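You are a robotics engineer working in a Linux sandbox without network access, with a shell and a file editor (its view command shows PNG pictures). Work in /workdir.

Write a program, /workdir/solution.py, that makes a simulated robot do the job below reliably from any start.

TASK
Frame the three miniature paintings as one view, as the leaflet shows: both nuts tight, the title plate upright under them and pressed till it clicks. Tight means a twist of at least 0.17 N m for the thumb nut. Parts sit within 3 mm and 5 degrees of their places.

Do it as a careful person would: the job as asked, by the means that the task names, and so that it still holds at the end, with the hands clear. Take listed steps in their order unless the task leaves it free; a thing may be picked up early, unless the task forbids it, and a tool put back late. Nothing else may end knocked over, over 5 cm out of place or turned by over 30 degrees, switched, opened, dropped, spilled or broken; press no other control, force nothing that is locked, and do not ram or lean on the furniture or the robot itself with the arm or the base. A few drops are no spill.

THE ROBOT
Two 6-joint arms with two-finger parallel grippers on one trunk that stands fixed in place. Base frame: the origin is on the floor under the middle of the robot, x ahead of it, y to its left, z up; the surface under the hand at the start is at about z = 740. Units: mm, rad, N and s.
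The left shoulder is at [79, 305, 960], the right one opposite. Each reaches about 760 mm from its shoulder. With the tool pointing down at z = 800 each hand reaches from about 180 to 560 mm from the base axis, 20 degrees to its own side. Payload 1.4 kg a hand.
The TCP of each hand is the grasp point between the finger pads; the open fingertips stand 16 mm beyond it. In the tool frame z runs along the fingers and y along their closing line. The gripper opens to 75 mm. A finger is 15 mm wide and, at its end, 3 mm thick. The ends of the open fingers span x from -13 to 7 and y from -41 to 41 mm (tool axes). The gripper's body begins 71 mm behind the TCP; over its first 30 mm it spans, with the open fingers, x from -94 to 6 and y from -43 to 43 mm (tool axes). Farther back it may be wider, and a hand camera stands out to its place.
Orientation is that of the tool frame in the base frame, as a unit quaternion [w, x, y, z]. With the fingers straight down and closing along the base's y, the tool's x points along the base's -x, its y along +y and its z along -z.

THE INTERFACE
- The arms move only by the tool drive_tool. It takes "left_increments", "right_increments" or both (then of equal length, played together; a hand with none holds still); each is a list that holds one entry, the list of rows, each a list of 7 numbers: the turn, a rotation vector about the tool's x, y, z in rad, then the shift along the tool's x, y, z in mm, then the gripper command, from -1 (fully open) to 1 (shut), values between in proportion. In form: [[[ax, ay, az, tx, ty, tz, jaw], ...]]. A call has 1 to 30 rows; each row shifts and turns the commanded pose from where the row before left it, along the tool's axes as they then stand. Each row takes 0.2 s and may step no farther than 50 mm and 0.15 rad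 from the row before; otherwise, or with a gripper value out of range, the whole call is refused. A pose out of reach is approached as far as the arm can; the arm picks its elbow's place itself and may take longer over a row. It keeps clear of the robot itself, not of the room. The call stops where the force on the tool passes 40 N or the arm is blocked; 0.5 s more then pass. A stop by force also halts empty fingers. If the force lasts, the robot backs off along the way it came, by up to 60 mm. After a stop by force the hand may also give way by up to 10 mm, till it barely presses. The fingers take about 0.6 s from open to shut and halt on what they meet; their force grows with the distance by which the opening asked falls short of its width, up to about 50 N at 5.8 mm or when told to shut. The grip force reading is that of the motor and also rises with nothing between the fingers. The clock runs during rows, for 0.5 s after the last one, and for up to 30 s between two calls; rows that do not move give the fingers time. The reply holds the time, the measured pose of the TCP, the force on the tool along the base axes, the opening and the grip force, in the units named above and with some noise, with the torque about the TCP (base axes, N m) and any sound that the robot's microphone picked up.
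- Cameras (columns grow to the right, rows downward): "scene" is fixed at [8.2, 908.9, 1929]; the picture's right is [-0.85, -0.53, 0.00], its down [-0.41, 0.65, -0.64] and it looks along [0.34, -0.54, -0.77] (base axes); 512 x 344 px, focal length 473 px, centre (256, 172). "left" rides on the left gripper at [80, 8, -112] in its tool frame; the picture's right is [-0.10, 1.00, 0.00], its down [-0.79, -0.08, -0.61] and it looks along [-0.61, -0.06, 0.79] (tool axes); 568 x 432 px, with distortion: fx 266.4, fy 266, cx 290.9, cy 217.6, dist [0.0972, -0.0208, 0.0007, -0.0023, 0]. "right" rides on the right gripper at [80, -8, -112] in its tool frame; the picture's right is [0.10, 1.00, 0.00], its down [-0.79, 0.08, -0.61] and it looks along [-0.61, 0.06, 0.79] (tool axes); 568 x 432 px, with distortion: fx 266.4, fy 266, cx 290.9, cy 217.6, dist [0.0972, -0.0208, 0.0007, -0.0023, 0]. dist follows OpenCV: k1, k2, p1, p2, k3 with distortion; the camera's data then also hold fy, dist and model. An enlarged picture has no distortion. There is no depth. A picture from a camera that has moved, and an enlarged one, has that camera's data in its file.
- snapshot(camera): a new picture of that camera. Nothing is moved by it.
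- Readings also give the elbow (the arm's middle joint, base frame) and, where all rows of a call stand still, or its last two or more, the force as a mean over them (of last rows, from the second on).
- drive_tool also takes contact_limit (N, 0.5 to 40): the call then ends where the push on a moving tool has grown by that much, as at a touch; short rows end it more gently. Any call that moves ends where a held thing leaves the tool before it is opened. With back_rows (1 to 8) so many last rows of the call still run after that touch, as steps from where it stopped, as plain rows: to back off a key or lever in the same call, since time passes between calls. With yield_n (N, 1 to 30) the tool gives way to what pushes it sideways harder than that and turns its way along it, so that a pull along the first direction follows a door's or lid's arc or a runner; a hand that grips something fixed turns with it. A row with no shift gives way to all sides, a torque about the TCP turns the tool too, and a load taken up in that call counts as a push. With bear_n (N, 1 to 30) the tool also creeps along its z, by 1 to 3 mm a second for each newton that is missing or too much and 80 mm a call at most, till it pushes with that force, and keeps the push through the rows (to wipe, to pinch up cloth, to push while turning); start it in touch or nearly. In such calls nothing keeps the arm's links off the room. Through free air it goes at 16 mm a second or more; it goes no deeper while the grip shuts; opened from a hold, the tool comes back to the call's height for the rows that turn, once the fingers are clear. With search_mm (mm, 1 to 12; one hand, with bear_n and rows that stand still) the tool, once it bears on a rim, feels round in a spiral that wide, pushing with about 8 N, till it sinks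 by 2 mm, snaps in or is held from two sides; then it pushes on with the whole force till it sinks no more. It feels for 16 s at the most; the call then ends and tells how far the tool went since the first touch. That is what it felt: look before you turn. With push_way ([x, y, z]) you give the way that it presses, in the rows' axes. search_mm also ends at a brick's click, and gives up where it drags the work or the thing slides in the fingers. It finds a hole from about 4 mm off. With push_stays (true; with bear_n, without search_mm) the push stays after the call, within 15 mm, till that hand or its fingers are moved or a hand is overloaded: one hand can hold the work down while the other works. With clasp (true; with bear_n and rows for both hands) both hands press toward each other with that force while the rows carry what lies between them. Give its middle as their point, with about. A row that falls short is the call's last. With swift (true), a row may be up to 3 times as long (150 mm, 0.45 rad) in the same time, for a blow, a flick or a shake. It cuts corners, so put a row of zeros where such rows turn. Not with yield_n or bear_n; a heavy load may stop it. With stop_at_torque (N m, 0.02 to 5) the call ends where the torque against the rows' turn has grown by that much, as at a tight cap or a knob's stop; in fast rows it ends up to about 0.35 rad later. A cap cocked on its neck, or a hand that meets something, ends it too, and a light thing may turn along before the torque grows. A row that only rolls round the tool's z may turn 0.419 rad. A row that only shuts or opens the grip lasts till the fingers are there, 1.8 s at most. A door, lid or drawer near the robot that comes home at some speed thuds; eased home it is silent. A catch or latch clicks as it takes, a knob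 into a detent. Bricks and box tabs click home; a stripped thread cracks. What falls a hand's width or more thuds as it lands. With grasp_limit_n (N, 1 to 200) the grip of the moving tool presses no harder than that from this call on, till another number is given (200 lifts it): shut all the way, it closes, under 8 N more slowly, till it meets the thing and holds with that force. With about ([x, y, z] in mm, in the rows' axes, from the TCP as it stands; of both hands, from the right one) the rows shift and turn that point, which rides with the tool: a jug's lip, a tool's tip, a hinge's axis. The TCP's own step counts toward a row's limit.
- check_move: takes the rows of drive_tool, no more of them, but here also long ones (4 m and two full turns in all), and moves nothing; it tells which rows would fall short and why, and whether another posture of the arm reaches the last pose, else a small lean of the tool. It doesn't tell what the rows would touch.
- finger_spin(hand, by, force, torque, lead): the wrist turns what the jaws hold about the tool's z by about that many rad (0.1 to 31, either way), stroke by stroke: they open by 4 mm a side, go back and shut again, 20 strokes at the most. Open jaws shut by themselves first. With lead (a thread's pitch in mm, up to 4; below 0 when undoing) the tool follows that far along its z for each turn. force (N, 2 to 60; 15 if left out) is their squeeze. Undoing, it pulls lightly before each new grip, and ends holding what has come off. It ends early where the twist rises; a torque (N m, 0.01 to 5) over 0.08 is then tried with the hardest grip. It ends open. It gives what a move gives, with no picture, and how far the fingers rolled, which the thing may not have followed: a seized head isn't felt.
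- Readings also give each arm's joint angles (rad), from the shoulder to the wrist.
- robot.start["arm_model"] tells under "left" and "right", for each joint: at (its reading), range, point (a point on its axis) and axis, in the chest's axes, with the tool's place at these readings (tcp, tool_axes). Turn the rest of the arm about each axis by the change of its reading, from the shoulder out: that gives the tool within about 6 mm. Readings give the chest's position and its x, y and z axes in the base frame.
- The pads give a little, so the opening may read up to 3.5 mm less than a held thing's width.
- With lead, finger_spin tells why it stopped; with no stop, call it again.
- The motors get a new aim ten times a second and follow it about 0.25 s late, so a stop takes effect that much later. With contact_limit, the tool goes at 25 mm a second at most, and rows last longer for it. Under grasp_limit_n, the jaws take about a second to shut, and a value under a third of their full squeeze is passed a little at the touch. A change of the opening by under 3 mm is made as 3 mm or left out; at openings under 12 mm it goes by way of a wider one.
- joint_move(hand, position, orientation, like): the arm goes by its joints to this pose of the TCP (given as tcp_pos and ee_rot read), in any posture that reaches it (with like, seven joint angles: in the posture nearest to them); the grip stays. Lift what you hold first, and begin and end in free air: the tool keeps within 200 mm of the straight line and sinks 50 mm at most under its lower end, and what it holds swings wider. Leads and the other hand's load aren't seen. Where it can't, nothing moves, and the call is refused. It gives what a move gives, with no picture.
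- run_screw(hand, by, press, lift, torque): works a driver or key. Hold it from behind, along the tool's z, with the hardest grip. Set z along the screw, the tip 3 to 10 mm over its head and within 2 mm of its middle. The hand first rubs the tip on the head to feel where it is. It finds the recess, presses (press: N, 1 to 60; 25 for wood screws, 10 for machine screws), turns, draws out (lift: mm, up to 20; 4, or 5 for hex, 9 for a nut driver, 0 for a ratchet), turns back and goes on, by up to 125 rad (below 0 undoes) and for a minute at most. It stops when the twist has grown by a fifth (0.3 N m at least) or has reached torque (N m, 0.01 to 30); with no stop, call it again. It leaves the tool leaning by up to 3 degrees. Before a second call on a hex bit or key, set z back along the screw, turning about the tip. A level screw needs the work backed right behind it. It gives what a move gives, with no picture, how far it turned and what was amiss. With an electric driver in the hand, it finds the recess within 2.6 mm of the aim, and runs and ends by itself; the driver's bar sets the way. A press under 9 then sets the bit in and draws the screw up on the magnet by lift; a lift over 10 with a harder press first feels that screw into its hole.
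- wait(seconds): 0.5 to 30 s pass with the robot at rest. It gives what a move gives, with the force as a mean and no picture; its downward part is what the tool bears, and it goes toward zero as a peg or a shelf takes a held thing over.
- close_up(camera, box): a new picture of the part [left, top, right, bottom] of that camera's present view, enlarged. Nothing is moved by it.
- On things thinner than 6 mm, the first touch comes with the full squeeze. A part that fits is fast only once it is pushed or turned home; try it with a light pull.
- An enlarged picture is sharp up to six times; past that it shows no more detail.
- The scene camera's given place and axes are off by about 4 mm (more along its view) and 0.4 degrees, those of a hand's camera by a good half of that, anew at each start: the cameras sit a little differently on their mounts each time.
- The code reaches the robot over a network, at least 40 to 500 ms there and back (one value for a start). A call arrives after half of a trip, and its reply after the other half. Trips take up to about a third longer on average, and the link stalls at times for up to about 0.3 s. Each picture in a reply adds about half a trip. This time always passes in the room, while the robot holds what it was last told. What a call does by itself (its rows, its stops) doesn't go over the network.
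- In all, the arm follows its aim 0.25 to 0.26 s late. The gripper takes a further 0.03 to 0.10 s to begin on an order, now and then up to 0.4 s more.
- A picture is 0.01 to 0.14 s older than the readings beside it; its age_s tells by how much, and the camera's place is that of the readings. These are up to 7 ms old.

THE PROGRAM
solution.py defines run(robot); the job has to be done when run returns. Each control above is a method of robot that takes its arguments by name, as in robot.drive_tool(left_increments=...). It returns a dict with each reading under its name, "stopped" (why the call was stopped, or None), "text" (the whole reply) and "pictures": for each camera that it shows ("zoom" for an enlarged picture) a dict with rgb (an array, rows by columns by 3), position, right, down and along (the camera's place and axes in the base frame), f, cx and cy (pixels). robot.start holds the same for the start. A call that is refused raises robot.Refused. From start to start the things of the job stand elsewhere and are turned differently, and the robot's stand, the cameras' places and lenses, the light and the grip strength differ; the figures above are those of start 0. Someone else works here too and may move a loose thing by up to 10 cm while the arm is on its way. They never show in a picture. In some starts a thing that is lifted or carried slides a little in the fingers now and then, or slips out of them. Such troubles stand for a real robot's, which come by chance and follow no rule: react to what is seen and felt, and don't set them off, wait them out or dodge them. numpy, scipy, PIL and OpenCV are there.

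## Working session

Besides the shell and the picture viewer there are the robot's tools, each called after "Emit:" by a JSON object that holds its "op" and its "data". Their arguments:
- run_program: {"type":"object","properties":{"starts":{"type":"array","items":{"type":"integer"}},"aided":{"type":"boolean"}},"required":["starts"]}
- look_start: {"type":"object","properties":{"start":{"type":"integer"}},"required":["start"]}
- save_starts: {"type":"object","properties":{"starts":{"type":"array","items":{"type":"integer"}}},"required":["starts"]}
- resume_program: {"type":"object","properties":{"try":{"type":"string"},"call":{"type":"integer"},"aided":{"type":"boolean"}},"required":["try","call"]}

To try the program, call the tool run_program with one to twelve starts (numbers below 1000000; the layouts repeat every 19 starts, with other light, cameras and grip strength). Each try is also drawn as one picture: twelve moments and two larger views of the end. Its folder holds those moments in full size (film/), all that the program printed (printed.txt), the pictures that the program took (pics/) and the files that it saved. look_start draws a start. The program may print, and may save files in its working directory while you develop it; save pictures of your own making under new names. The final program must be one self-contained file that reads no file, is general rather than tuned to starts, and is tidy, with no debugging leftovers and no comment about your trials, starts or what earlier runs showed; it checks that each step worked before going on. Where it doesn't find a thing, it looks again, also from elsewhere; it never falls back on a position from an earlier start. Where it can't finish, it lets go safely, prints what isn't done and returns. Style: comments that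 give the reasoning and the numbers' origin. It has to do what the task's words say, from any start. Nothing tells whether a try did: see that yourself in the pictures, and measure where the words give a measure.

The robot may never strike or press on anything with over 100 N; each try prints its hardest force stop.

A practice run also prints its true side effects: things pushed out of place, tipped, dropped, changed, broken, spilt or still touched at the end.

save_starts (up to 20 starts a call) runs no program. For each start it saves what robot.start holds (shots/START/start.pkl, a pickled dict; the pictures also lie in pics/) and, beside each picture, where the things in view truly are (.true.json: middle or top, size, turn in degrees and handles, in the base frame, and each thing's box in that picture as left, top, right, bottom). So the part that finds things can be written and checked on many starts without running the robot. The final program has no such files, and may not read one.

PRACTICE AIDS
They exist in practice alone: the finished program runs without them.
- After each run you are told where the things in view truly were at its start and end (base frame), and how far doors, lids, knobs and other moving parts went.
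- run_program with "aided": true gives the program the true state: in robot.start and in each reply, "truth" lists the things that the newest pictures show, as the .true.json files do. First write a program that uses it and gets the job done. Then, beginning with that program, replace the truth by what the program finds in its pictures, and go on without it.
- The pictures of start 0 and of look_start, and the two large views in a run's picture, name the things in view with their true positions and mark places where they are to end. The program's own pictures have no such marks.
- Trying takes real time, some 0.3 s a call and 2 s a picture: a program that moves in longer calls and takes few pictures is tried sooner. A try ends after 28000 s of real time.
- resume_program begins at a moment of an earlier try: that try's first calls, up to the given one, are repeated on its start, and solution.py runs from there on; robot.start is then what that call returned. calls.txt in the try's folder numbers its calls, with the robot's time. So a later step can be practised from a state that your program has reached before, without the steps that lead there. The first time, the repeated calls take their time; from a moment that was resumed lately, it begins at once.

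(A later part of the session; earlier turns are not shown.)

```bash
cd /workdir; cat src/f_table.py src/g_things.py src/k_run.py dev/hooks.py exp/all.py
```

```text
# ---------------------------------------------------------------------------------------------
# A map of the table's colours, from any number of views, in which things are looked for.

# Each colour's log-chroma less the table's in the same picture: middle (u, v) and spread (u, v).
# v runs from blue to yellow; u runs from green to red, sheared so that sun and shade share it.
COLOURS = dict(table=(0, 0, 0.04, 0.09), card=(0.16, 0, 0.035, 0.08), wood=(0.18, 0.21, 0.035, 0.08),
               rail=(0.27, 0.23, 0.045, 0.13), brass=(0.11, 0.5, 0.05, 0.14), yellow=(-0.03, 0.9, 0.08, 0.28),
               blue=(-0.03, -0.6, 0.08, 0.22), green=(-0.34, 0.1, 0.11, 0.11))
COLOUR = {name: i for i, name in enumerate(COLOURS)}
TABLE_CHROMA = np.array([-0.16, 0.03])  # before a camera's colour cast, which adds up to 0.1


def shear(rgb):
    return log_colour(rgb) @ (CHROMA @ [[1, 0], [-0.3, 1]]).astype(np.float32)


def colour_shares(view, rgb):
    """How much each of these colours from a view belongs to each entry of COLOURS."""
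    if view.table_chroma is None:
        all_over = shear(view.image[::4, ::4][view.free[::4, ::4] > 0])
        view.table_chroma = TABLE_CHROMA
        for spread in (0.06, 0.12), (0.04, 0.08), (0.03, 0.06):
            weight = np.exp(-0.5 * (((all_over - view.table_chroma) / spread) ** 2).sum(1))
            view.table_chroma = (weight @ all_over + 30 * view.table_chroma) / (weight.sum() + 30)
    table = np.array(list(COLOURS.values()), np.float32)
    off = (((shear(rgb) - view.table_chroma.astype(np.float32))[..., None, :] - table[:, :2]) / table[:, 2:]) ** 2
    share = np.exp(-0.5 * off.sum(-1))
    share[rgb.min(-1) > 245] = np.eye(len(COLOURS))[COLOUR['card']]  # glare has no colour cast
    return share / (share.sum(-1, keepdims=True) + 0.01)


class TableMap:
    CELL = 2.5

    def __init__(self, views, middle=(0, 50), reach=(800, 470), height=12.0):
        self.origin = np.subtract(middle, reach)
        x, y = np.meshgrid(*(o + np.arange(0, 2 * r, self.CELL) for o, r in zip(self.origin, reach)))
        self.places = np.stack([x, y, 0 * x + height], -1)
        self.weight, shares = np.zeros(x.shape, np.float32), np.zeros(x.shape + (len(COLOURS),), np.float32)
        for view in views:
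            ray = self.places - view.pose[:3, 3]
            steep = -ray[..., 2] / length(ray)
            uv = view.project(self.places)
            seen = view.shows(uv) & (steep > 0.3) & (unit(ray) @ view.pose[:3, 2] > 0.5)
            # Steep and near views count most: in slanting ones a thing's height smears it.
            weight = (steep ** 3 * np.minimum(view.f / length(ray), 1.2))[seen] ** 2
            shares[seen] += weight[:, None] * colour_shares(view, view.sample(uv)[seen])
            self.weight[seen] += weight
        self.seen = (self.weight > 0).astype(np.float32)
        self.shares = shares / (self.weight[..., None] + 1e-12)

    def share(self, *names):
        return sum(self.shares[..., COLOUR[n]] for n in names)

    def covered(self, shape, T, margin=0.0):
        local = apply(inv(T), self.places)[..., :2]
        return ((local > shape.low[:2] - margin) & (local < shape.high[:2] + margin)).all(-1)

    def match(self, inside, ground, size, angles, keep=2, back=np.inf):
        """Scores and poses of rectangles that are `inside` within and have `ground` around them,
        up to `back` along their own y."""
        wide = (int(min(size) / self.CELL) + 24,) * 2
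        rows, columns = np.nonzero((cv2.blur(inside, (3, 3)) > 0.4) & (cv2.blur(ground, wide) > 0.15))
        if not len(rows):
            return []
        crop = np.s_[max(rows.min() - 20, 0):rows.max() + 20, max(columns.min() - 20, 0):columns.max() + 20]
        half = int((np.hypot(*size) / 2 + 24) / self.CELL)
        x, y = np.meshgrid(*[np.arange(-half, half + 1) * self.CELL] * 2)
        best, best_angle = np.zeros(inside[crop].shape, np.float32), np.zeros(inside[crop].shape)

        def mean(values, mask):
            # What has not been seen counts as a third of a miss.
            kernel = (mask / mask.sum()).astype(np.float32)
            total, seen = (cv2.filter2D(v[crop], -1, kernel, borderType=cv2.BORDER_CONSTANT) for v in (values, self.seen))
            return total / (seen + (1 - seen) / 3)

        for angle in angles:
            c, s = np.cos(angle), np.sin(angle)
            out = np.maximum(abs(c * x + s * y) - size[0] / 2, abs(c * y - s * x) - size[1] / 2)
            around = (out > 8) & (out < 20) & (c * y - s * x < back)
            score = mean(inside, out < 0) * np.minimum(mean(ground, around) / 0.9, 1.05)
            best_angle[score > best] = angle
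            best = np.maximum(best, score)
        found, places = [], self.places[crop]
        for _ in range(keep):
            k = np.unravel_index(best.argmax(), best.shape)
            found.append((best[k], shift(*places[k][:2]) @ turn(2, best_angle[k])))
            local = abs(apply(inv(found[-1][1]), places)[..., :2])
            best[(local < np.array(size) * [0.8, 0.9]).all(-1)] = 0
        return found
# ---------------------------------------------------------------------------------------------
# The parts, and how they are told apart and located in pictures.

HERE, HALF_TURN = np.eye(4), turn(2, np.pi)
ON_TABLE = [8, 8, 1.0, 0.006, 0.006, 0.15]  # how far off a thing seen in the map may be, along its six axes


# How a part is handled:
#   width, open   its width between the pads, and the opening to come down with
#   floor, bite   how high over its origin the fingertips end, and how far down its sides they must reach
#   spins         the number of ways round in which it can be taken
#   spots         places along its x, the best first, counted away from the camera; final_spots: for putting it in
#   entry         how far over its seat it meets what guides it; guides: the x of the points that do
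#   spare         how far over its seat the fingertips may stop it
#   play          how far a picture may overrule the grasp as it was taken; small things show little depth
Grip = namedtuple('Grip', 'width open floor bite spins spots final_spots entry guides spare play', defaults=(0, 1))
PAINTING_GRIP = Grip(50, 62, 4, 5, 2, (0, -12, 12, -22, 22), (0, -12, 12), BLOCK_TOP - SEAT, (-25, 25))
# A long rail is put on with one of its holes in the camera's view, which ends 85 mm from the pads.
LONG_GRIP = Grip(22, 34, 4, 5, 2, (0, -30, 30, -60, 60, -90, 90, -115, 115), (-70, -85), DOWEL_TOP - SEAT, (-STUD_X, STUD_X))
SHORT_GRIP = Grip(22, 34, 4, 5, 2, (0, -18, 18, -34, 34, -52, 52), (0, -18, 18, -34), STUD_TOP - SEAT, (-30, 30))
NUT_GRIP = Grip(24, 40, 3.5, 4, 24, (0,), (0,), STUD_TOP - SEAT - RAIL_HEIGHT - THREAD, (0,), play=0.3)
PLATE_GRIP = Grip(15, 27, 15, 1.2, 2, (0, -12, 12), (0, -8, 8), 6, (-17, 17), spare=2, play=0.3)


class Thing:
    """colours and size: how it shows in the map. goal: its place in the frame, if it has one.
    alike: the turns about z that change nothing about it."""

    def __init__(self, name, shape, colours, size, grip=None, goal=None, alike=(0.0,)):
        self.name, self.shape, self.colours, self.size, self.grip, self.goal = name, shape, colours, size, grip, goal
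        self.alike = turn(2, np.array(alike))
        self.pose, self.placed = None, False
        self.last_pose = HERE  # where it was last taken from, or lost
        self.turned = None  # how far a nut has been screwed on
        self.failures = []  # the arms and tool poses with which it could not be taken

    def grudge(self, arm, tools):
        """A cost on tool poses like those that have failed."""
        return sum(4 * np.exp(-(length(untwist(inv(T) @ tools) / ([50] * 3 + [0.4] * 3))) ** 2)
                   for failed, T in self.failures if failed is arm)


def all_things():
    """In the order in which they are looked for: small brass ones last, as others show brass, too."""
    both_ways, seat, top = (0, np.pi), shift(z=SEAT), shift(z=SEAT + RAIL_HEIGHT)
    sides = ('left', -STUD_X), ('right', STUD_X)
    things = [Thing(name, shape, ('rail', 'brass'), (302, 26), LONG_GRIP, seat @ shift(0, y), both_ways)
              for name, shape, y in (('plain rail', PLAIN_RAIL, DOWEL_Y), ('marked rail', MARKED_RAIL, -DOWEL_Y))]
    things += [Thing(colours[0] + ' painting', PAINTINGS[colours[0]], colours, (70, 50), PAINTING_GRIP, seat @ shift(x))
               for colours, x in ((('yellow', 'brass'), -BLOCK_X), (('blue',), 0), (('green',), BLOCK_X))]
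    things += [Thing('plate', PLATE_ON_REST, ('wood', 'brass'), (70, 42), PLATE_GRIP, top @ shift(0, -DOWEL_Y, -16))]
    things += [Thing(side + ' rail', SHORT_RAIL, ('rail',), (130, 24), SHORT_GRIP, seat @ shift(x) @ turn(2, np.pi / 2), both_ways)
               for side, x in sides]
    things += [Thing(side + ' nut', NUT, ('brass',), (22, 22), NUT_GRIP, top @ shift(x))
               for side, x in sides]
    return {thing.name: thing for thing in things}


def best_views(views, shape, T, count):
    """The views that show the most of a shape's outline."""
    near = [v for v in views if v.shows(v.project(apply(T, shape.corners))).any()]
    return sorted(near, key=lambda v: -len(Outline(v, shape, T, (), 6).uv))[:count]


def colours_at(views, points):
    """Log-colours (rows, columns, 3) of upward faces at these points, and how well each was seen."""
    total, weight = np.zeros(points.shape), np.zeros(points.shape[:2]) + 1e-9
    for view in views:
        ray, uv = view.pose[:3, 3] - points, view.project(points)
        rgb = view.sample(uv)
        w = view.shows(uv) * (view.f * ray[..., 2] / length(ray) ** 2) ** 2 * np.where(rgb.max(-1) > 252, 0.1, 1)
        total, weight = total + w[..., None] * log_colour(rgb), weight + w
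    return total / weight[..., None], weight


def patch_colour(views, T, xs, ys, z):
    colours, weight = colours_at(views, apply(T, np.stack(np.broadcast_arrays(xs, np.c_[ys], z), -1)))
    return (colours * weight[..., None]).sum((0, 1)) / weight.sum() if weight.max() > 1e-6 else np.full(3, np.nan)


def label_contrast(views, T):
    """How much bluer than its brown a long rail is in the middle, where the marked one is white."""
    middle, beside = (patch_colour(views, T, xs, [-3, 0, 3], RAIL_HEIGHT) for xs in ([-6, -3, 0, 3, 6], [-45, -35, 35, 45]))
    return np.nan_to_num((middle - beside) @ [-1, 0, 1])


def sky_up(views, thing, T):
    """Above 0 if a painting's strip along its +y edge is the paler one, as each one's sky is."""
    top, bottom = (patch_colour(views, T, np.arange(-30, 31, 3), k * np.arange(15, 23), 16) for k in (1, -1))
    return np.nan_to_num((bottom - top) @ CHROMA @ unit(TINT[PAINT[thing.colours[0]]]))


def title_up(views, T):
    """Above 0 if the plate's lettering, which is less yellow than its brass, matches better upright."""
    cell = 0.2
    x, y = np.meshgrid(np.arange(-100, 101) * cell, np.arange(-25, 26) * cell)
    yellow = (colours_at(views, apply(T, np.stack([x, y, 0 * x + 20], -1)))[0] @ CHROMA[:, 1]).astype(np.float32)
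    letters = np.zeros(x.shape, np.float32)
    for stroke in np.reshape(TITLE, (-1, 2, 2)):
        cv2.line(letters, *((stroke - (x[0, 0], y[0, 0])) / cell).round().astype(int).tolist(), -1, 5)
    yellow, letters = (cv2.GaussianBlur(v, (0, 0), 1) - cv2.GaussianBlur(v, (0, 0), 10) for v in (yellow, letters))
    upright, inverted = (cv2.matchTemplate(v, letters[5:-5, 5:-5], cv2.TM_CCOEFF_NORMED).max() for v in (yellow, yellow[::-1, ::-1]))
    say('title %.2f %.2f' % (upright, inverted))  #dev
    return upright - inverted


def uprightness(views, thing, T):
    """Below 0 if a thing that has a top and a bottom looks turned by half a turn from T."""
    return sky_up(views, thing, T) if thing.grip is PAINTING_GRIP else title_up(views, T) if thing.grip is PLATE_GRIP else 0


def find_leaflet(views):
    table = TableMap(views, (0, 200), (500, 220), 3)
    white = table.share('card') * ~table.covered(BOARD, np.eye(4), 8)
    # Its white lower margin lies close above the table; behind that, the map shows its front smeared out.
    for score, T in table.match(white, table.share('table'), (420, 24), np.arange(-44, 45, 2) * DEG, 1, back=0):
        if score > 0.5:
            return refine(views, LEAFLET, T @ shift(0, -10), [6, 6, 0.3, 0.003, 0.003, 0.02], reaches=(12, 6), gap=12).pose
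    return None


def locate(thing, views, table, others):
    """The fit of a thing on the table where the map shows one like it, apart from the other bodies."""
    taken = np.any([table.covered(shape, T, 5) for shape, T in others], axis=0)
    inside, ground = table.share(*thing.colours) * ~taken, np.maximum(table.share('table'), taken * table.seen)
    step = min(14.0 / thing.size[0], 0.13)
    fits = []
    for score, T in table.match(inside, ground, thing.size, np.arange(0, 0.1 if thing.shape is NUT else np.pi, step)):
        seen = best_views(views, thing.shape, T, 3) if score > 0.3 else []
        for T in [T, T @ HALF_TURN][:1 + (thing.shape is PAINTINGS['green'])] if seen else []:
            for start in search(seen[0], thing.shape, T, planar(12, 1.5, np.linspace(-1.5, 1.5, 7) * step), keep=2):
                fits.append(refine(seen, thing.shape, T, ON_TABLE, start=start, reaches=(8, 5, 3)))
                fits[-1].map_score = score  #dev
    apart = [f for f in fits if taken[table.covered(thing.shape, f.pose)].mean() < 0.3]
    return max(apart, key=lambda f: f.score, default=Fit(None))


def fit_near(view, shape, T, others, slack, spread=ON_TABLE, pivot=None):
    """The fit of a shape that is up to `slack` mm from T across the pivot's z."""
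    shown = Outline(view, shape, T, others, 10).points
    if len(shown) < 5:
        return Fit(T)
    scale = view.f / length(apply(inv(view.pose) @ T, shown)).mean()  # pixels to the mm
    step = max(slack / 7, 2 / scale)
    angles = np.arange(-3, 4) * min(step / length(shown - shown.mean(0)).max(), spread[5] / 2) if shape is not NUT else (0.0,)
    middle = (T if pivot is None else pivot).copy()
    middle[:3, 3] = apply(T, shown.mean(0))
    starts = search(view, shape, T, planar(slack, step, angles), others, middle, 2, max(step * scale * 0.7, 2)) + [T]
    reaches = np.geomspace(max(2 * scale, 1.5 * step * scale, 6), 3, 4).round()
    return max((refine([view], shape, T, spread, others, pivot, start, reaches) for start in starts), key=lambda f: f.support)
def run(robot):
    robot = Counted(robot)  #dev
    job = Job(robot)
    to_do = job.steps()
    try:
        job.survey()
        job.pair_off('rail')
        job.pair_off('nut')
        while to_do:
            job.persist(to_do[0][0], job.things[to_do[0][1]])
            to_do.pop(0)
        print('Done.')
    except (Setback, robot.Refused) as trouble:
        print('Not done: %s (%s).' % (', '.join(name for _, name in to_do), trouble))
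# ---- development hooks
import pickle,time,os
np.set_printoptions(precision=2,suppress=True,linewidth=170)
DEV=dict(views=[],calls=[],t0=time.time(),n=0)
def say(*a):
    if os.getcwd()=='/workdir': return
    with open('log.txt','a') as f: print('%4.0f #%d'%(time.time()-DEV['t0'],DEV['n']),*a,file=f)
def note_view(v):
    v.number=DEV['n']; DEV['views'].append(dict(n=DEV['n'],hand=v.arm.name,q=v.q,opening=v.opening,picture=v.picture,errors=v.arm.errors.copy(),stand=v.arm.stand,tag=DEV.get('tag')))
def note_call(arm,rows,options):
    DEV['calls'].append(dict(n=DEV['n'],hand=arm.name,rows=rows,options=options,aim=arm.aim,q=arm.q,reply={k:v for k,v in arm.reply.items() if k not in('pictures','truth')}))
    if arm.reply['stopped']: say('STOP',arm.name,arm.reply['stopped'])
    snd=[l for l in arm.reply['text'].split('\n') if not l.startswith(('left_','right_','time','chest','left joints allow','right joints allow'))]
    if snd: say('TEXT',snd)
class Counted:
    def __init__(s,r): s._r=r; s.start=r.start; s.Refused=r.Refused; DEV['truth']=r.start.get('truth')
    def __getattr__(s,k):
        def f(**a):
            DEV['n']+=1; r=getattr(s._r,k)(**a)
            if r.get('truth'): DEV['truth']=r['truth']
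            return r
        return f
def dev_save(robot,**extra):
    pickle.dump(dict(start=robot.start,views=DEV['views'],calls=DEV['calls'],**extra),open('log.pkl','wb'))
def draw(fit,scale=1):
    ims=[];k=0
    for o in fit.outlines:
        im=cv2.resize(np.asarray(o.view.picture['rgb'])[...,::-1].copy(),None,fx=scale,fy=scale,interpolation=cv2.INTER_CUBIC)
        uv=o.view.project(apply(fit.pose,o.points))
        for p in uv:
            h=fit.hits[k];k+=1
            cv2.circle(im,tuple(int(round(((x+.5)*scale-.5)*16)) for x in p),16,(255,0,255) if h>.25 else (0,0,255),-1,cv2.LINE_AA,4)
        ims.append(im)
    return ims
def show_fit(fit,tag):
    if os.getcwd()=='/workdir': return
    os.makedirs('fits',exist_ok=True)
    for i,im in enumerate(draw(fit)):
        cv2.putText(im,'%s %.2f %d'%(tag,fit.score,fit.support),(4,424),0,.5,(0,255,255),1)
        cv2.imwrite('fits/%03d_%s%s.jpg'%(DEV['n'],tag.replace(' ','_'),i or ''),im)
def pp(T): return '[%.1f %.1f %.1f | %.1f %.1f %.1f]'%(*T[:3,3],*(Rotation.from_matrix(T[:3,:3]).as_euler('xyz')/DEG))
class FakeRobot:
    def __init__(s,start): s.start=start
def replay(run):
    L=pickle.load(open(f'/workdir/runs/{run}/log.pkl','rb')); return L,{h:Arm(FakeRobot(L['start']),h) for h in('left','right')}
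def review(arms,rec,own=False,masked=True):
    a=arms[rec['hand']]; a.opening=rec['opening']
    if own: a.errors=rec['errors'].copy(); a.stand=rec['stand']
    v=a.view(rec['picture'],masked); DEV['views'].pop(); v.number=rec['n']; return v
import json,io
def save_state(b,tag):
    os.makedirs('state',exist_ok=True)
    S=dict(leaflet=b.leaflet,things={n:{k:v for k,v in t.__dict__.items() if k not in('shape','grip','failures')} for n,t in b.things.items()},n=DEV['n'],
           failures={n:[(a.name,T) for a,T in t.failures] for n,t in b.things.items()},
           arms=[dict({k:v for k,v in a.__dict__.items() if k not in('robot','lens','reply','load')},held=a.load and (a.load[0].name,a.load[1])) for a in b.arms],rest=b.rest)
    pickle.dump(S,open('state/%03d_%s.pkl'%(DEV['n'],tag.replace(' ','_')),'wb')); say('STATE',tag)
def load_state(cls,robot,path):
    S=pickle.load(open(path,'rb')); run=os.path.dirname(os.path.dirname(path))
    live=robot.start; robot.start=pickle.load(open(run+'/start.pkl','rb')); b=cls(robot); pickle.dump(robot.start,open('start.pkl','wb')); b.leaflet=S['leaflet']; DEV['n']=S['n']
    if 'rest' in S['things']:
        T=S['things'].pop('rest')['pose']; S['things']['plate']['pose']=T@HALF_TURN if T[0,0]<0 else T
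    b.rest=S.get('rest')
    for n,d in S['things'].items(): b.things[n].__dict__.update({k:v for k,v in d.items() if k not in('goal','alike','size','colours')})
    if b.rest is not None: b.things['plate'].shape=PLATE
    for a,d in zip(b.arms,S['arms']):
        a.__dict__.update(d)
        if d.get('held'): a.load=b.things[d['held'][0]],d['held'][1]
    for t in b.things.values(): t.failures=[(b.arms[h=='right'],T) for h,T in S.get('failures',{}).get(t.name,[])]
    return b
def begin(cls,robot):
    "resumes from the state named in dev/resume.txt if the robot's clock has run"
    robot=Counted(robot)
    if robot.start.get('time',1)!=0 or 'arm_model' not in robot.start: return load_state(cls,robot,open('/workdir/dev/resume.txt').read().strip()),True
    pickle.dump(robot.start,open('start.pkl','wb')); return cls(robot),False
def dump(): pickle.dump(dict(start=pickle.load(open('start.pkl','rb')),views=DEV['views'],calls=DEV['calls']),open('log.pkl','wb'))
def force(a): return np.array(a.reply[a.name+'_force'])
def nut_truth(): return [(t['centre'],t['yaw'],t['tilt']) for t in DEV.get('truth') or [] if 'nut' in t['name'] and t['centre'][2]>770]
def truth_of(*tag): return [(t['name'],t['centre'],t['yaw'],t['tilt']) for t in DEV.get('truth') or [] if any(k in t['name'] for k in tag)]
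def run(robot):
    b,resumed=begin(Job,robot)
    try:
        if not resumed: b.survey(); b.pair_off('rail'); b.pair_off('nut'); save_state(b,'survey')
        elif any(a.load for a in b.arms) or 'setback' in open('/workdir/dev/resume.txt').read(): b.recover()
        for step,n in b.steps():
            t=b.things[n]
            if t.placed and n!='plate': continue
            if n in SKIP: continue
            say('=====',n); b.persist(step,t); save_state(b,n)
        for a in b.arms: b.park(a)
        print('Done.')
    except (Setback,robot.Refused) as e: say('GAVE UP',e); print('GAVE UP',e)
    finally: dump(); save_state(b,'end')
SKIP=()
```

```bash
cd /workdir; cat src/h_plan.py src/i_bench.py
```

```text
# ---------------------------------------------------------------------------------------------
# Planning: where to grip, with which arm, and where to set a thing down in between.

PAD = shift(1, 0, 10)  # the middle of the pads' ends, which do the gripping, in the tool's frame


def hand_points(opening):
    """Points on the hand, in the tool's frame, and the distance that each is to keep."""
    table, points = np.array(FINGER[::-1], float), []
    for z in 16, 9, 2, -6, -18, -31, -45, -64:
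        back, front, inner, outer = (np.interp(z, table[:, 0], table[:, k]) for k in range(1, 5))
        points += [(x, side * (opening / 2 + y), z, 1 + (16 - z) / 16) for x in np.linspace(back, front, 3 + (z < 0))
                   for y in (inner, outer)[z > -10:] for side in (-1, 1)]
    points += [(x, y, z, 8) for x in (-94, -60, -26, 7) for y in (-43, 0, 43) for z in (-70, -101)]
    points += [(x, y, z, 12) for x, z in ((64, -124), (97, -99), (111, -117), (78, -143)) for y in (-29, 0, 29)]  # the camera
    points += [(40, 0, -125, 26), (-44, 0, -135, 46), (-44, 0, -190, 46)]  # its bracket and the wrist
    return np.array(points)[:, :3], np.array(points)[:, 3]


def skin(shape):
    """Points on a shape's lower and upper edges, no more than 12 mm apart."""
    low, high = shape.low, shape.high
    x, y, z = grid(np.linspace(low[0], high[0], int((high[0] - low[0]) / 12) + 2),
                   np.linspace(low[1], high[1], int((high[1] - low[1]) / 12) + 2), (low[2], high[2]))
    return np.stack([x, y, z], -1)


def clearance(points, keep, bodies, table=True):
    """For each set of points (sets, n, 3): the least of their distances from anything, less `keep`.
    It is exact up to 40 mm."""
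    keep = np.broadcast_to(keep, points.shape[:-1])
    gaps = np.minimum(points[..., 2] - keep if table else np.full(keep.shape, 40.0), 40)
    for shape, T in bodies:
        corners = apply(T, shape.corners)
        reach = (keep + 40)[..., None]
        near = ((points > corners.min(0) - reach) & (points < corners.max(0) + reach)).all(-1)
        for middle, half in shape.blocks if near.any() else ():
            out = abs(apply(inv(T @ middle), points[near])) - half
            gaps[near] = np.minimum(gaps[near], length(np.maximum(out, 0)) + np.minimum(out.max(-1), 0) - keep[near])
    return gaps.min(-1)


def hand_clearance(tools, opening, bodies):
    points, keep = hand_points(opening)
    return clearance(apply(tools, points), keep, bodies)


def strain(arm, tools):
    """A cost that grows as tool poses, and those 25 mm above them, come near the arm's limits."""
    room = np.minimum(arm.room(tools), arm.room(shift(z=25) @ tools))
    return np.where(room > 4, 3 * np.exp(-np.maximum(room - 4, 0) / 10), np.inf)


def ease(arm, tools, opening, bodies):
    """The cost of coming down on each of these tool poses, infinite where that cannot be done."""
    cost = strain(arm, tools)
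    can = np.isfinite(cost)
    if can.any():
        gap = np.min([hand_clearance(shift(z=z) @ tools[can], opening, bodies) for z in (0, 20)], axis=0)
        cost[can] += np.where(gap > 0, 0.5 * np.exp(-np.maximum(gap, 0) / 2), np.inf)
    return cost


def grasps(thing, final):
    """Tool poses in a thing's frame, closing along its y, and what each costs.
    Lean is about the closing line, camera down if above 0; cant is across it, and pinches the
    thing on the slant, so it is the last resort. A final grasp is one fit for the assembly."""
    spots = thing.grip.final_spots if final else thing.grip.spots
    spin, x, lean, cant = grid(np.arange(thing.grip.spins) * 2 * np.pi / thing.grip.spins, spots,
                               np.arange(-40, 56, 5) * DEG, np.array([0, -8, 8, -16, 16, -24, 24]) * DEG)
    G = turn(2, spin) @ shift(x) @ turn(1, -lean) @ turn(0, cant) @ DOWN @ inv(PAD)
    tips = [(x, side * y, 16) for x in FINGER[0][1:3] for side in (-1, 1) for y in [thing.grip.open / 2 + FINGER[0][4]]]
    G[:, 2, 3] += thing.grip.floor - apply(G, tips)[..., 2].min(-1)
    bite = thing.shape.high[2] - apply(G, [(1, side * thing.grip.width / 2, 16) for side in (-1, 1)])[..., 2].max(-1)
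    G[:, 2, 3] += (cant != 0) * np.maximum(bite - 5.5, 0)  # a deep pinch on the slant would roll the thing square
    cost = (lean / 0.7) ** 2 + abs(cant) / 0.08 + ((x - spots[0]) / 70) ** 2
    good = bite > thing.grip.bite
    return G[good], cost[good] * (1.0 if final else 0.6)


def squared(grasp):
    """The grasp once the squeeze has rolled the thing's sides flat against the pads."""
    pads = grasp @ PAD
    roll = np.cross(pads[:3, 1], [0, np.sign(pads[1, 1]), 0])
    return shift(*pads[:3, 3]) @ twist(np.r_[0, 0, 0, roll]) @ shift(*-pads[:3, 3]) @ grasp


def strokes(arm, nut, bodies):
    """For each lean of the hand, the longest clockwise stroke that an arm can give a nut on its stud:
    the cost, the grasp, the nut's pose at the stroke's start, and the angle."""
    G, cost = grasps(nut, True)
    plain = (abs(G[:, 1, 1]) > 0.9999) & (G[:, 1, 1] > 0)
    step = 6 * DEG
    poses = nut.goal @ shift(z=THREAD / 2) @ turn(2, -step * np.arange(120))
    found = []
    for grasp, lean_cost in zip(G[plain], cost[plain]):
        tools = poses @ grasp
        free = np.isfinite(ease(arm, tools, nut.grip.open, bodies)) & (arm.room(tools) > 10)
        run, longest, end = 0, 0, 0
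        for k in range(len(free)):
            run = (run + 1) * free[k]
            longest, end = max((longest, end), (run, k))
        if longest > 8:
            span = (longest - 1) * step
            found.append((4 / span + lean_cost, grasp, poses[end - longest + 1], span))
    return sorted(found, key=lambda v: v[0])


def endings(arm, thing, bodies):
    """The ways for an arm to put a thing in: arrays of costs, grasps and the thing's poses."""
    if thing.shape is NUT:  # it has to be given its first turn before it is let go
        spins = turn(2, np.arange(thing.grip.spins) * 2 * np.pi / thing.grip.spins)
        found = [(np.full(len(spins), cost), spins @ grasp, start @ shift(z=THREAD / 2) @ inv(spins))
                 for cost, grasp, start, _ in strokes(arm, thing, bodies)]
    else:
        G, cost = grasps(thing, True)
        found = [(cost + ease(arm, goal @ G, thing.grip.open, bodies + [(thing.shape, goal)]), G, np.broadcast_to(goal, G.shape))
                 for goal in thing.goal @ thing.alike]
    return [np.concatenate(v) for v in zip(*found)] or [np.zeros(0), np.zeros((0, 4, 4)), np.zeros((0, 4, 4))]


class Move:
    """An arm takes a thing by a grasp and sets it down at a pose."""

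    def __init__(self, cost=np.inf, arm=None, grasp=None, to=None, final=False):
        self.cost, self.arm, self.grasp, self.to, self.final = cost, arm, grasp, to, final


def plan(arms, thing, bodies):
    """The next move for a thing: straight into the frame, or to a spot on the table from which
    an arm can take it there more easily. It has no arm if the thing cannot be gripped."""
    here, grip = bodies + [(thing.shape, thing.pose)], thing.grip
    best, last, first = Move(), [], []
    for arm in arms:
        putting, G, goals = endings(arm, thing, bodies)
        can = np.isfinite(putting)
        if can.any():
            putting, G, goals = putting[can], G[can], goals[can]
            total = putting + ease(arm, thing.pose @ G, grip.open, here) + thing.grudge(arm, thing.pose @ G)
            k = total.argmin()
            if total[k] < best.cost:
                best = Move(total[k], arm, G[k], goals[k], True)
            last += [(putting[k], arm, G[k]) for k in np.argsort(putting)[:16 * grip.spins:grip.spins]]
        G, cost = grasps(thing, False)
        taking = cost + ease(arm, thing.pose @ G, grip.open, here) + thing.grudge(arm, thing.pose @ G)
        first += [(taking[k], arm, G[k]) for k in np.argsort(taking)[:120:4] if np.isfinite(taking[k])]
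    last, first = sorted(last, key=lambda v: v[0])[:24], sorted(first, key=lambda v: v[0])[:40]
    detour = 2.5
    if not (first and last) or best.cost < first[0][0] + last[0][0] + detour + 0.5:
        return best

    x, y, angle = grid(np.arange(-480, 481, 30), np.arange(-290, 60, 25), np.arange(0, 2 * np.pi, np.pi / 9))
    spots = shift(x, y) @ turn(2, angle)
    gap = clearance(apply(spots, skin(thing.shape)), 0, bodies, table=False)
    spots, cost = spots[gap > 14], detour + np.exp((14 - gap[gap > 14]) / 10)
    cost += length(spots[:, :3, 3] - thing.pose[:3, 3]) / 2000
    stages = [np.array([c + strain(arm, spots @ G) for c, arm, G in options]) for options in (first, last)]
    cost += stages[0].min(0) + stages[1].min(0)
    order = np.argsort(cost)
    for some in np.array_split(order[cost[order] < best.cost][:3000], 10):
        for options, stage in zip((first, last), stages):
            G = np.array([G for _, _, G in options])[stage[:, some].argmin(0)]
            if len(some):
                cost[some[hand_clearance(spots[some] @ G, grip.open + 6, bodies) < 0.3]] = np.inf
        if np.isfinite(cost[some]).any():
            k = some[cost[some].argmin()]
            return Move(cost[k], *first[stages[0][:, k].argmin()][1:], spots[k])
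    return best


def hooks(thing, side, bearing):
    """Tool poses, in a thing's frame, with the shut fingertips just over its edge at this side
    (an angle) and the hand leaning toward `bearing`; and what each costs."""
    top = thing.shape.high[2]
    across = abs(np.sin(side)) > 0.5 or thing.shape is NUT
    half, spots = (thing.shape.high[1], thing.grip.spots) if across else (thing.shape.high[0], (0,))
    x, over, aside, lean, roll = grid(spots, (11, 8, 5), np.array([0, -20, 20]) * DEG, np.arange(20, 71, 5) * DEG,
                                      np.array([0, -40, 40, -60, 60, -75, 75, -90, 90, -105, 105]) * DEG)
    R = turn(2, bearing - side + aside) @ turn(1, -lean) @ turn(2, roll) @ DOWN
    edges = np.array([[(row[k], sign * row[4], row[0]) for k in (1, 2) for sign in (-1, 1)] for row in FINGER[:2]])
    points = apply(R, np.linspace(*edges, 15).reshape(-1, 3))
    points -= np.take_along_axis(points, points[..., 2:].argmin(1)[:, None], 1)  # from the lowest corner on
    resting = np.where(points[..., 0] + over[:, None] < 0, top - points[..., 2], 3).max(1)
    R = shift(*-apply(R, edges[0].mean(0)).T) @ R
    corners = apply(R, edges[0])
    corner = np.take_along_axis(corners, corners[..., 2:].argmin(1)[:, None], 1)[:, 0]
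    tools = turn(2, side) @ shift(half + over - corner[:, 0], x - corner[:, 1] / 2, resting - corner[:, 2]) @ R
    depth = top - resting
    cost = 6 / np.maximum(depth, 0.1) + (x / 60) ** 2 + (11 - over) / 6 + abs(aside)
    return tools[depth > 1], cost[depth > 1]


def plan_drag(arms, thing, bodies):
    """For a thing too far off to grip: how to hook it and where to draw it. The fingers' backs
    are no grippier than the table, so pressing on its top would not do."""
    best = Move()
    G, grasp_cost = grasps(thing, False)
    G, grasp_cost = G[grasp_cost < 1.5], grasp_cost[grasp_cost < 1.5]
    at_first = clearance(apply(thing.pose[None], skin(thing.shape)), 0, bodies, False)[0]
    for arm in arms:
        foot = apply(inv(thing.pose), arm.base[:3, 3])
        bearing = np.arctan2(-foot[1], -foot[0])
        sides = bearing + np.array([0, -0.6, 0.6]) if thing.shape is NUT else np.arange(4) * np.pi / 2
        for side in sides[np.cos(sides - bearing) > 0.3]:
            tools, cost = hooks(thing, side, bearing)
            cost += ease(arm, thing.pose @ tools, 0, bodies + [(thing.shape, shift(z=-8) @ thing.pose)])
            if not np.isfinite(cost).any():
                continue
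            off, far = grid(np.arange(-30, 31, 15) * DEG, np.arange(30, 170, 12))
            way = heading(thing.pose) + side + off
            ends = shift(-far * np.cos(way), -far * np.sin(way)) @ thing.pose
            gap = np.minimum.accumulate(clearance(apply(ends, skin(thing.shape)), 0, bodies, False).reshape(5, -1), 1).ravel()
            then = np.array([min((grasp_cost + strain(a, end @ G)).min() for a in arms) for end in ends])
            then = np.minimum(then, length(ends[:, :2, 3] - arm.base[:2, 3]) / 40) + far / 100 + 2 * abs(off) + 2 * np.exp(-gap / 8)
            then[gap < min(at_first - 1, 5)] = np.inf
            for total, i, k in sorted((cost[i] + then[k], i, k) for i in np.argsort(cost)[:12] for k in np.argsort(then)[:12]):
                if total >= best.cost:
                    break
                sweep = shift(*(np.linspace(0.1, 1, 10)[:, None] * (ends[k] - thing.pose)[:3, 3]).T) @ thing.pose @ tools[i]
                if np.isfinite(strain(arm, sweep)).all() and hand_clearance(sweep, 0, bodies).min() > 0:
                    best = Move(total, arm, tools[i], ends[k])
    return best


def route(arm, goal, bodies):
    """Joint readings that lead to a tool pose clear of everything, with a load kept level; or None."""
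    q = np.array([arm.q, arm.joints(goal)])
    frames = arm.tool_at(np.linspace(*q, int(abs(q[1] - q[0]).max() / 0.06) + 3))
    points, keep = hand_points(max(arm.opening, arm.jaw))
    grasp = np.eye(4)
    if arm.load:
        thing, grasp = arm.load
        extra = apply(inv(grasp), skin(thing.shape))
        points, keep = np.vstack([points, extra]), np.r_[keep, np.full(len(extra), 2.0)]
        frames = frames @ inv(grasp)
        frames[1:-1, :3, :3] = turn(2, heading(frames[1:-1]))[:, :3, :3]
    frames[:, 2, 3] = np.linspace(frames[0, 2, 3], frames[-1, 2, 3], len(frames))
    tools = frames[[0] * 6 + list(range(len(frames))) + [-1] * 6] @ grasp
    share = np.r_[np.arange(6) / 6, np.ones(len(frames)), np.arange(6)[::-1] / 6][:, None]
    inward = unit((arm.base[:3, 3] - tools[:, :3, 3]) * [1, 1, 0])
    # Detours rise, or draw in toward the arm's foot, before they travel; low ones come first, as a load may slip out.
    best, best_path = -6, None
    for lift, pull in sorted(itertools.product((0, 20, 45, 80, 130), (0, 40, 90, 150, 220)), key=lambda v: 2.5 * v[0] + v[1]):
        path = arm.joints(arm.within_reach(shift(*(share * (lift * UP + pull * inward)).T) @ tools))
        path[[0, -1]] = q
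        places = apply(arm.tool_at(path), points)
        gap = clearance(places, keep, bodies)
        way = np.r_[0, np.cumsum(length(np.diff(places, axis=0)).max(1))]
        spare = (gap - np.minimum(np.minimum(gap[0] + way / 8, gap[-1] + (way[-1] - way) / 8) - 2, 12)).min()
        if spare > best and abs(np.diff(path, axis=0)).max() < 0.6:
            best, best_path = spare, path
            if spare >= 0:
                break
    say('route', lift, pull, '%.1f' % best)  #dev
    return best_path


def vantage(arm, points, bodies, rolls=(0, -45, 45, -90, 90)):
    """The tool pose from which the arm's camera sees these points best, or None."""
    middle = points.mean(0)
    out = middle - arm.base[:3, 3]
    lean, roll, row, far = grid(np.arange(-20, 51, 10) * DEG, np.array(rolls) * DEG, (-0.45, -0.25, 0), (150, 190, 240, 300, 380))
    R = turn(2, np.arctan2(out[1], out[0])) @ turn(1, -lean) @ turn(2, roll) @ DOWN
    seen = apply(R @ arm.camera_in_tool() @ shift(0, row * far, far), (0, 0, 0))
    tools = shift(*(middle - seen).T) @ R
    cameras = tools @ arm.camera_in_tool()
    ray = cameras[:, None, :3, 3] - points
    shown = arm.lens.shows(arm.lens.pixels(apply(inv(cameras), points)))
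    worth = (shown * np.sqrt(np.maximum(ray[..., 2], 0)) / length(ray)).mean(1) * shown.mean(1) ** 2
    worth *= (arm.room(tools) > 10) & (hand_clearance(tools, 75, bodies) > 20)
    return tools[worth.argmax()] if worth.max() > 0 else None
# ---------------------------------------------------------------------------------------------
# The bench: what is known of it, how the arms get about on it and how they look at it.

class Setback(Exception):
    """A step did not come out as meant; it may be tried again."""


# Survey poses, from an arm's foot: bearing (degrees, outward), distance, height, lean (degrees).
# At that height the hand passes over the parts, and at that distance it stays short of the leaflet.
PARK = (55, 240, 20, -5)
SURVEY = [(40, 420, 0, 22), (8, 420, 0, 22), (-25, 420, 0, 22), (-55, 400, 0, 15), (-50, 250, 20, -5), (0, 250, 20, -5)]
SECOND_SURVEY = [(60, 400, 0, 15), (25, 340, 20, 25), (-10, 440, 0, 30), (-40, 440, 0, 30), (-70, 340, 20, 15), (-25, 280, 20, 5)]


class Bench:
    def __init__(self, robot):
        self.arms = [Arm(robot, name) for name in ('left', 'right')]
        self.things = all_things()
        self.leaflet = self.rest = None  # their poses; the rest counts on its own once the plate is off it

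    def bodies(self, *but):
        """All that is known to stand or lie on the table, but for these things."""
        fixed = [(shape, T) for shape, T in ((BOARD, HERE), (LEAFLET, self.leaflet), (REST, self.rest)) if T is not None]
        return fixed + [(t.shape, t.pose) for t in self.things.values() if t.pose is not None and t not in but]

    def obstacles(self, *but):
        arm = self.arms[0]
        return self.bodies(*but) + [(SHELF, arm.base @ inv(arm.foot))]

    # ----- getting about

    @staticmethod
    def station(arm, bearing, distance, height, lean):
        return arm.base @ turn(2, bearing * DEG * arm.outward) @ shift(distance, 0, height) @ turn(1, -lean * DEG) @ DOWN

    def park(self, arm):
        if not arm.parked:
            self.go(arm, self.station(arm, *PARK))
            arm.parked = True

    def go(self, arm, goal, jaw=None):
        arm.jaw = arm.jaw if jaw is None else jaw
        path = route(arm, goal, self.obstacles(*(arm.load or ())[:1]))
        if path is None:
            raise Setback('no free way for the %s arm' % arm.name)
        arm.bias = np.zeros(6)
        trouble = arm.follow(path, 32 if arm.load else 46, rest=1)
        if trouble:
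            raise Setback('the %s arm was stopped: %s' % (arm.name, trouble))

    def travel(self, arm, goal, jaw=None):
        """One arm works at a time; the other waits out of its way."""
        self.park(self.arms[arm is self.arms[0]])
        self.go(arm, goal, jaw)

    # ----- the first look round

    def sweep(self, arm, stations):
        views = []
        for station in stations:
            self.travel(arm, self.station(arm, *station), 75)
            views.append(arm.snapshot())
        return views

    def sight_board(self, arm, view, wide):
        """Fits the board in a view and lets the arm's model learn from it."""
        tool, others = arm.tool_at(arm.place(view).q), self.bodies()[1:]
        zoom = view.f / arm.lens.f
        starts = search(view, BOARD, HERE, planar(24, 3, np.arange(-6, 7, 2) * DEG), blur=3 * zoom) if wide else [HERE]
        reaches = np.geomspace(20 * zoom, 3, 5).round()
        fit = max((refine([view], BOARD, HERE, [15] * 3 + [0.07] * 3, others, tool, start, reaches) for start in starts),
                  key=lambda f: f.support, default=Fit(HERE))
        show_fit(fit, 'board')  #dev
        say('sight', '%.2f %d' % (fit.score, fit.support), pp(fit.pose))  #dev
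        if fit.score > 0.35 and fit.support > 40:
            arm.learn(view, fit, tool)

    def find_board(self, arm, views):
        """Sets the arm's frame by the board."""
        table, stand, errors = TableMap([arm.place(v) for v in views], (50, 0), (550, 300), 8), arm.stand, arm.errors.copy()
        for score, T in table.match(table.share('card', 'wood'), table.share('table'), (342, 170), np.arange(-24, 25, 4) * DEG, 3):
            arm.stand, arm.errors, arm.sightings = inv(T) @ stand, errors.copy(), []
            for view in best_views([arm.place(v) for v in views], BOARD, HERE, 5):
                self.sight_board(arm, view, len(arm.sightings) < 2)
            say('board %.2f' % score, len(arm.sightings), pp(arm.foot @ inv(arm.base)))  #dev
            if len(arm.sightings) >= 2 and np.sort(arm.misfit)[1] < 5:
                return True
        arm.stand, arm.errors, arm.sightings = stand, errors, []
        return False

    def board_views(self, arm):
        """Close views of the board. With the hand rolled far both ways, they tell the wrist's errors apart."""
        near_end = np.clip(arm.base[0, 3] / 2, -90, 90)
        points = np.stack(grid(near_end + np.arange(-90, 91, 30), np.arange(-80, 81, 40), [BOARD_TOP]), -1)
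        for rolls in (-70, -90), (-20, 0, 20), (70, 90):
            pose = vantage(arm, points, self.obstacles(), rolls)
            if pose is not None:
                self.travel(arm, arm.within_reach(shift(z=max((90 if arm.sightings else 120) - pose[2, 3], 0)) @ pose))
                yield arm.close_up(points, 1.5)

    def survey(self):
        """Finds the board with each hand's camera, then the leaflet, then the parts."""
        views = {}
        for arm in self.arms:
            views[arm] = self.sweep(arm, SURVEY)
            if not arm.fit_fingers(arm.close_up(apply(arm.pose, np.concatenate(finger_hulls(75)[::3])), masked=False)):
                arm.fit_fingers(arm.view(views[arm][1].picture, masked=False))
            self.park(arm)
        found = [arm for arm in self.arms if self.find_board(arm, views[arm])]
        for arm in self.arms:
            if not found:
                views[arm] += self.sweep(arm, SECOND_SURVEY)
                found = [arm] * self.find_board(arm, views[arm])
        if not found:
            raise Setback('the board was not found')
        for arm in self.arms:
            if arm not in found:
                arm.stand = found[0].base @ inv(found[0].foot) @ arm.foot
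        self.leaflet = find_leaflet([arm.place(v) for arm in found for v in views[arm]])
        if self.leaflet is None:
            raise Setback('the leaflet was not found')
        for arm in self.arms[::-1]:
            for view in self.board_views(arm):
                views[arm].append(view)
                if arm in found:
                    self.sight_board(arm, view, True)
            if arm not in found and not self.find_board(arm, views[arm]):
                raise Setback('the %s camera did not find the board' % arm.name)
            say('misfit', arm.misfit)  #dev
        views = [arm.place(v) for arm in self.arms for v in views[arm]]
        self.leaflet = refine(views, LEAFLET, self.leaflet, [6, 6, 0.3, 0.003, 0.003, 0.02], gap=12).pose
        self.find(self.things.values(), views)

    def find(self, things, views, middle=(0, 50), reach=(720, 470)):
        """Looks for things in a map made from these views."""
        for view in views:
            view.hide([apply(inv(view.arm.place(view).pose) @ self.leaflet, LEAFLET.solids[0].points)], 2)
        table = TableMap(views, middle, reach)
        for thing in things:
            thing.pose = None
        for thing in things:
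            fit = locate(thing, views, table, self.bodies())
            say('find', thing.name, '%.2f' % fit.score, fit.pose is not None and pp(fit.pose))  #dev
            if fit.score > 0.25:
                # Lettering cannot be read from afar; until it is, the plate is taken to face the robot.
                up = fit.pose[0, 0] if thing.grip is PLATE_GRIP else uprightness(views, thing, fit.pose)
                thing.pose = fit.pose @ HALF_TURN if up < 0 else fit.pose
        plain, marked = self.things['plain rail'], self.things['marked rail']
        if plain.pose is not None and label_contrast(views, plain.pose) > (0.15 if marked.pose is None else label_contrast(views, marked.pose)):
            plain.pose, marked.pose = marked.pose, plain.pose

    def look(self, arm, thing, slack):
        """Fits a thing, which should be near the fingers, in a close picture."""
        spots = apply(thing.pose, skin(thing.shape))
        spots = spots[length(spots - apply(arm.pose, (0, 0, 30))) < 130]
        if not len(spots):
            return Fit(thing.pose), None
        view = arm.close_up(np.concatenate([spots + d for d in np.vstack([np.eye(3)[:2], -np.eye(3)[:2]]) * (slack + 2)]))
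        fit = fit_near(view, thing.shape, thing.pose, self.bodies(thing), slack, [8, 8, 3, 0.01, 0.01, 0.15])
        show_fit(fit, thing.name)  #dev
        say('look', thing.name, '%.2f %d' % (fit.score, fit.support), pp(inv(thing.pose) @ fit.pose))  #dev
        return fit, view
```

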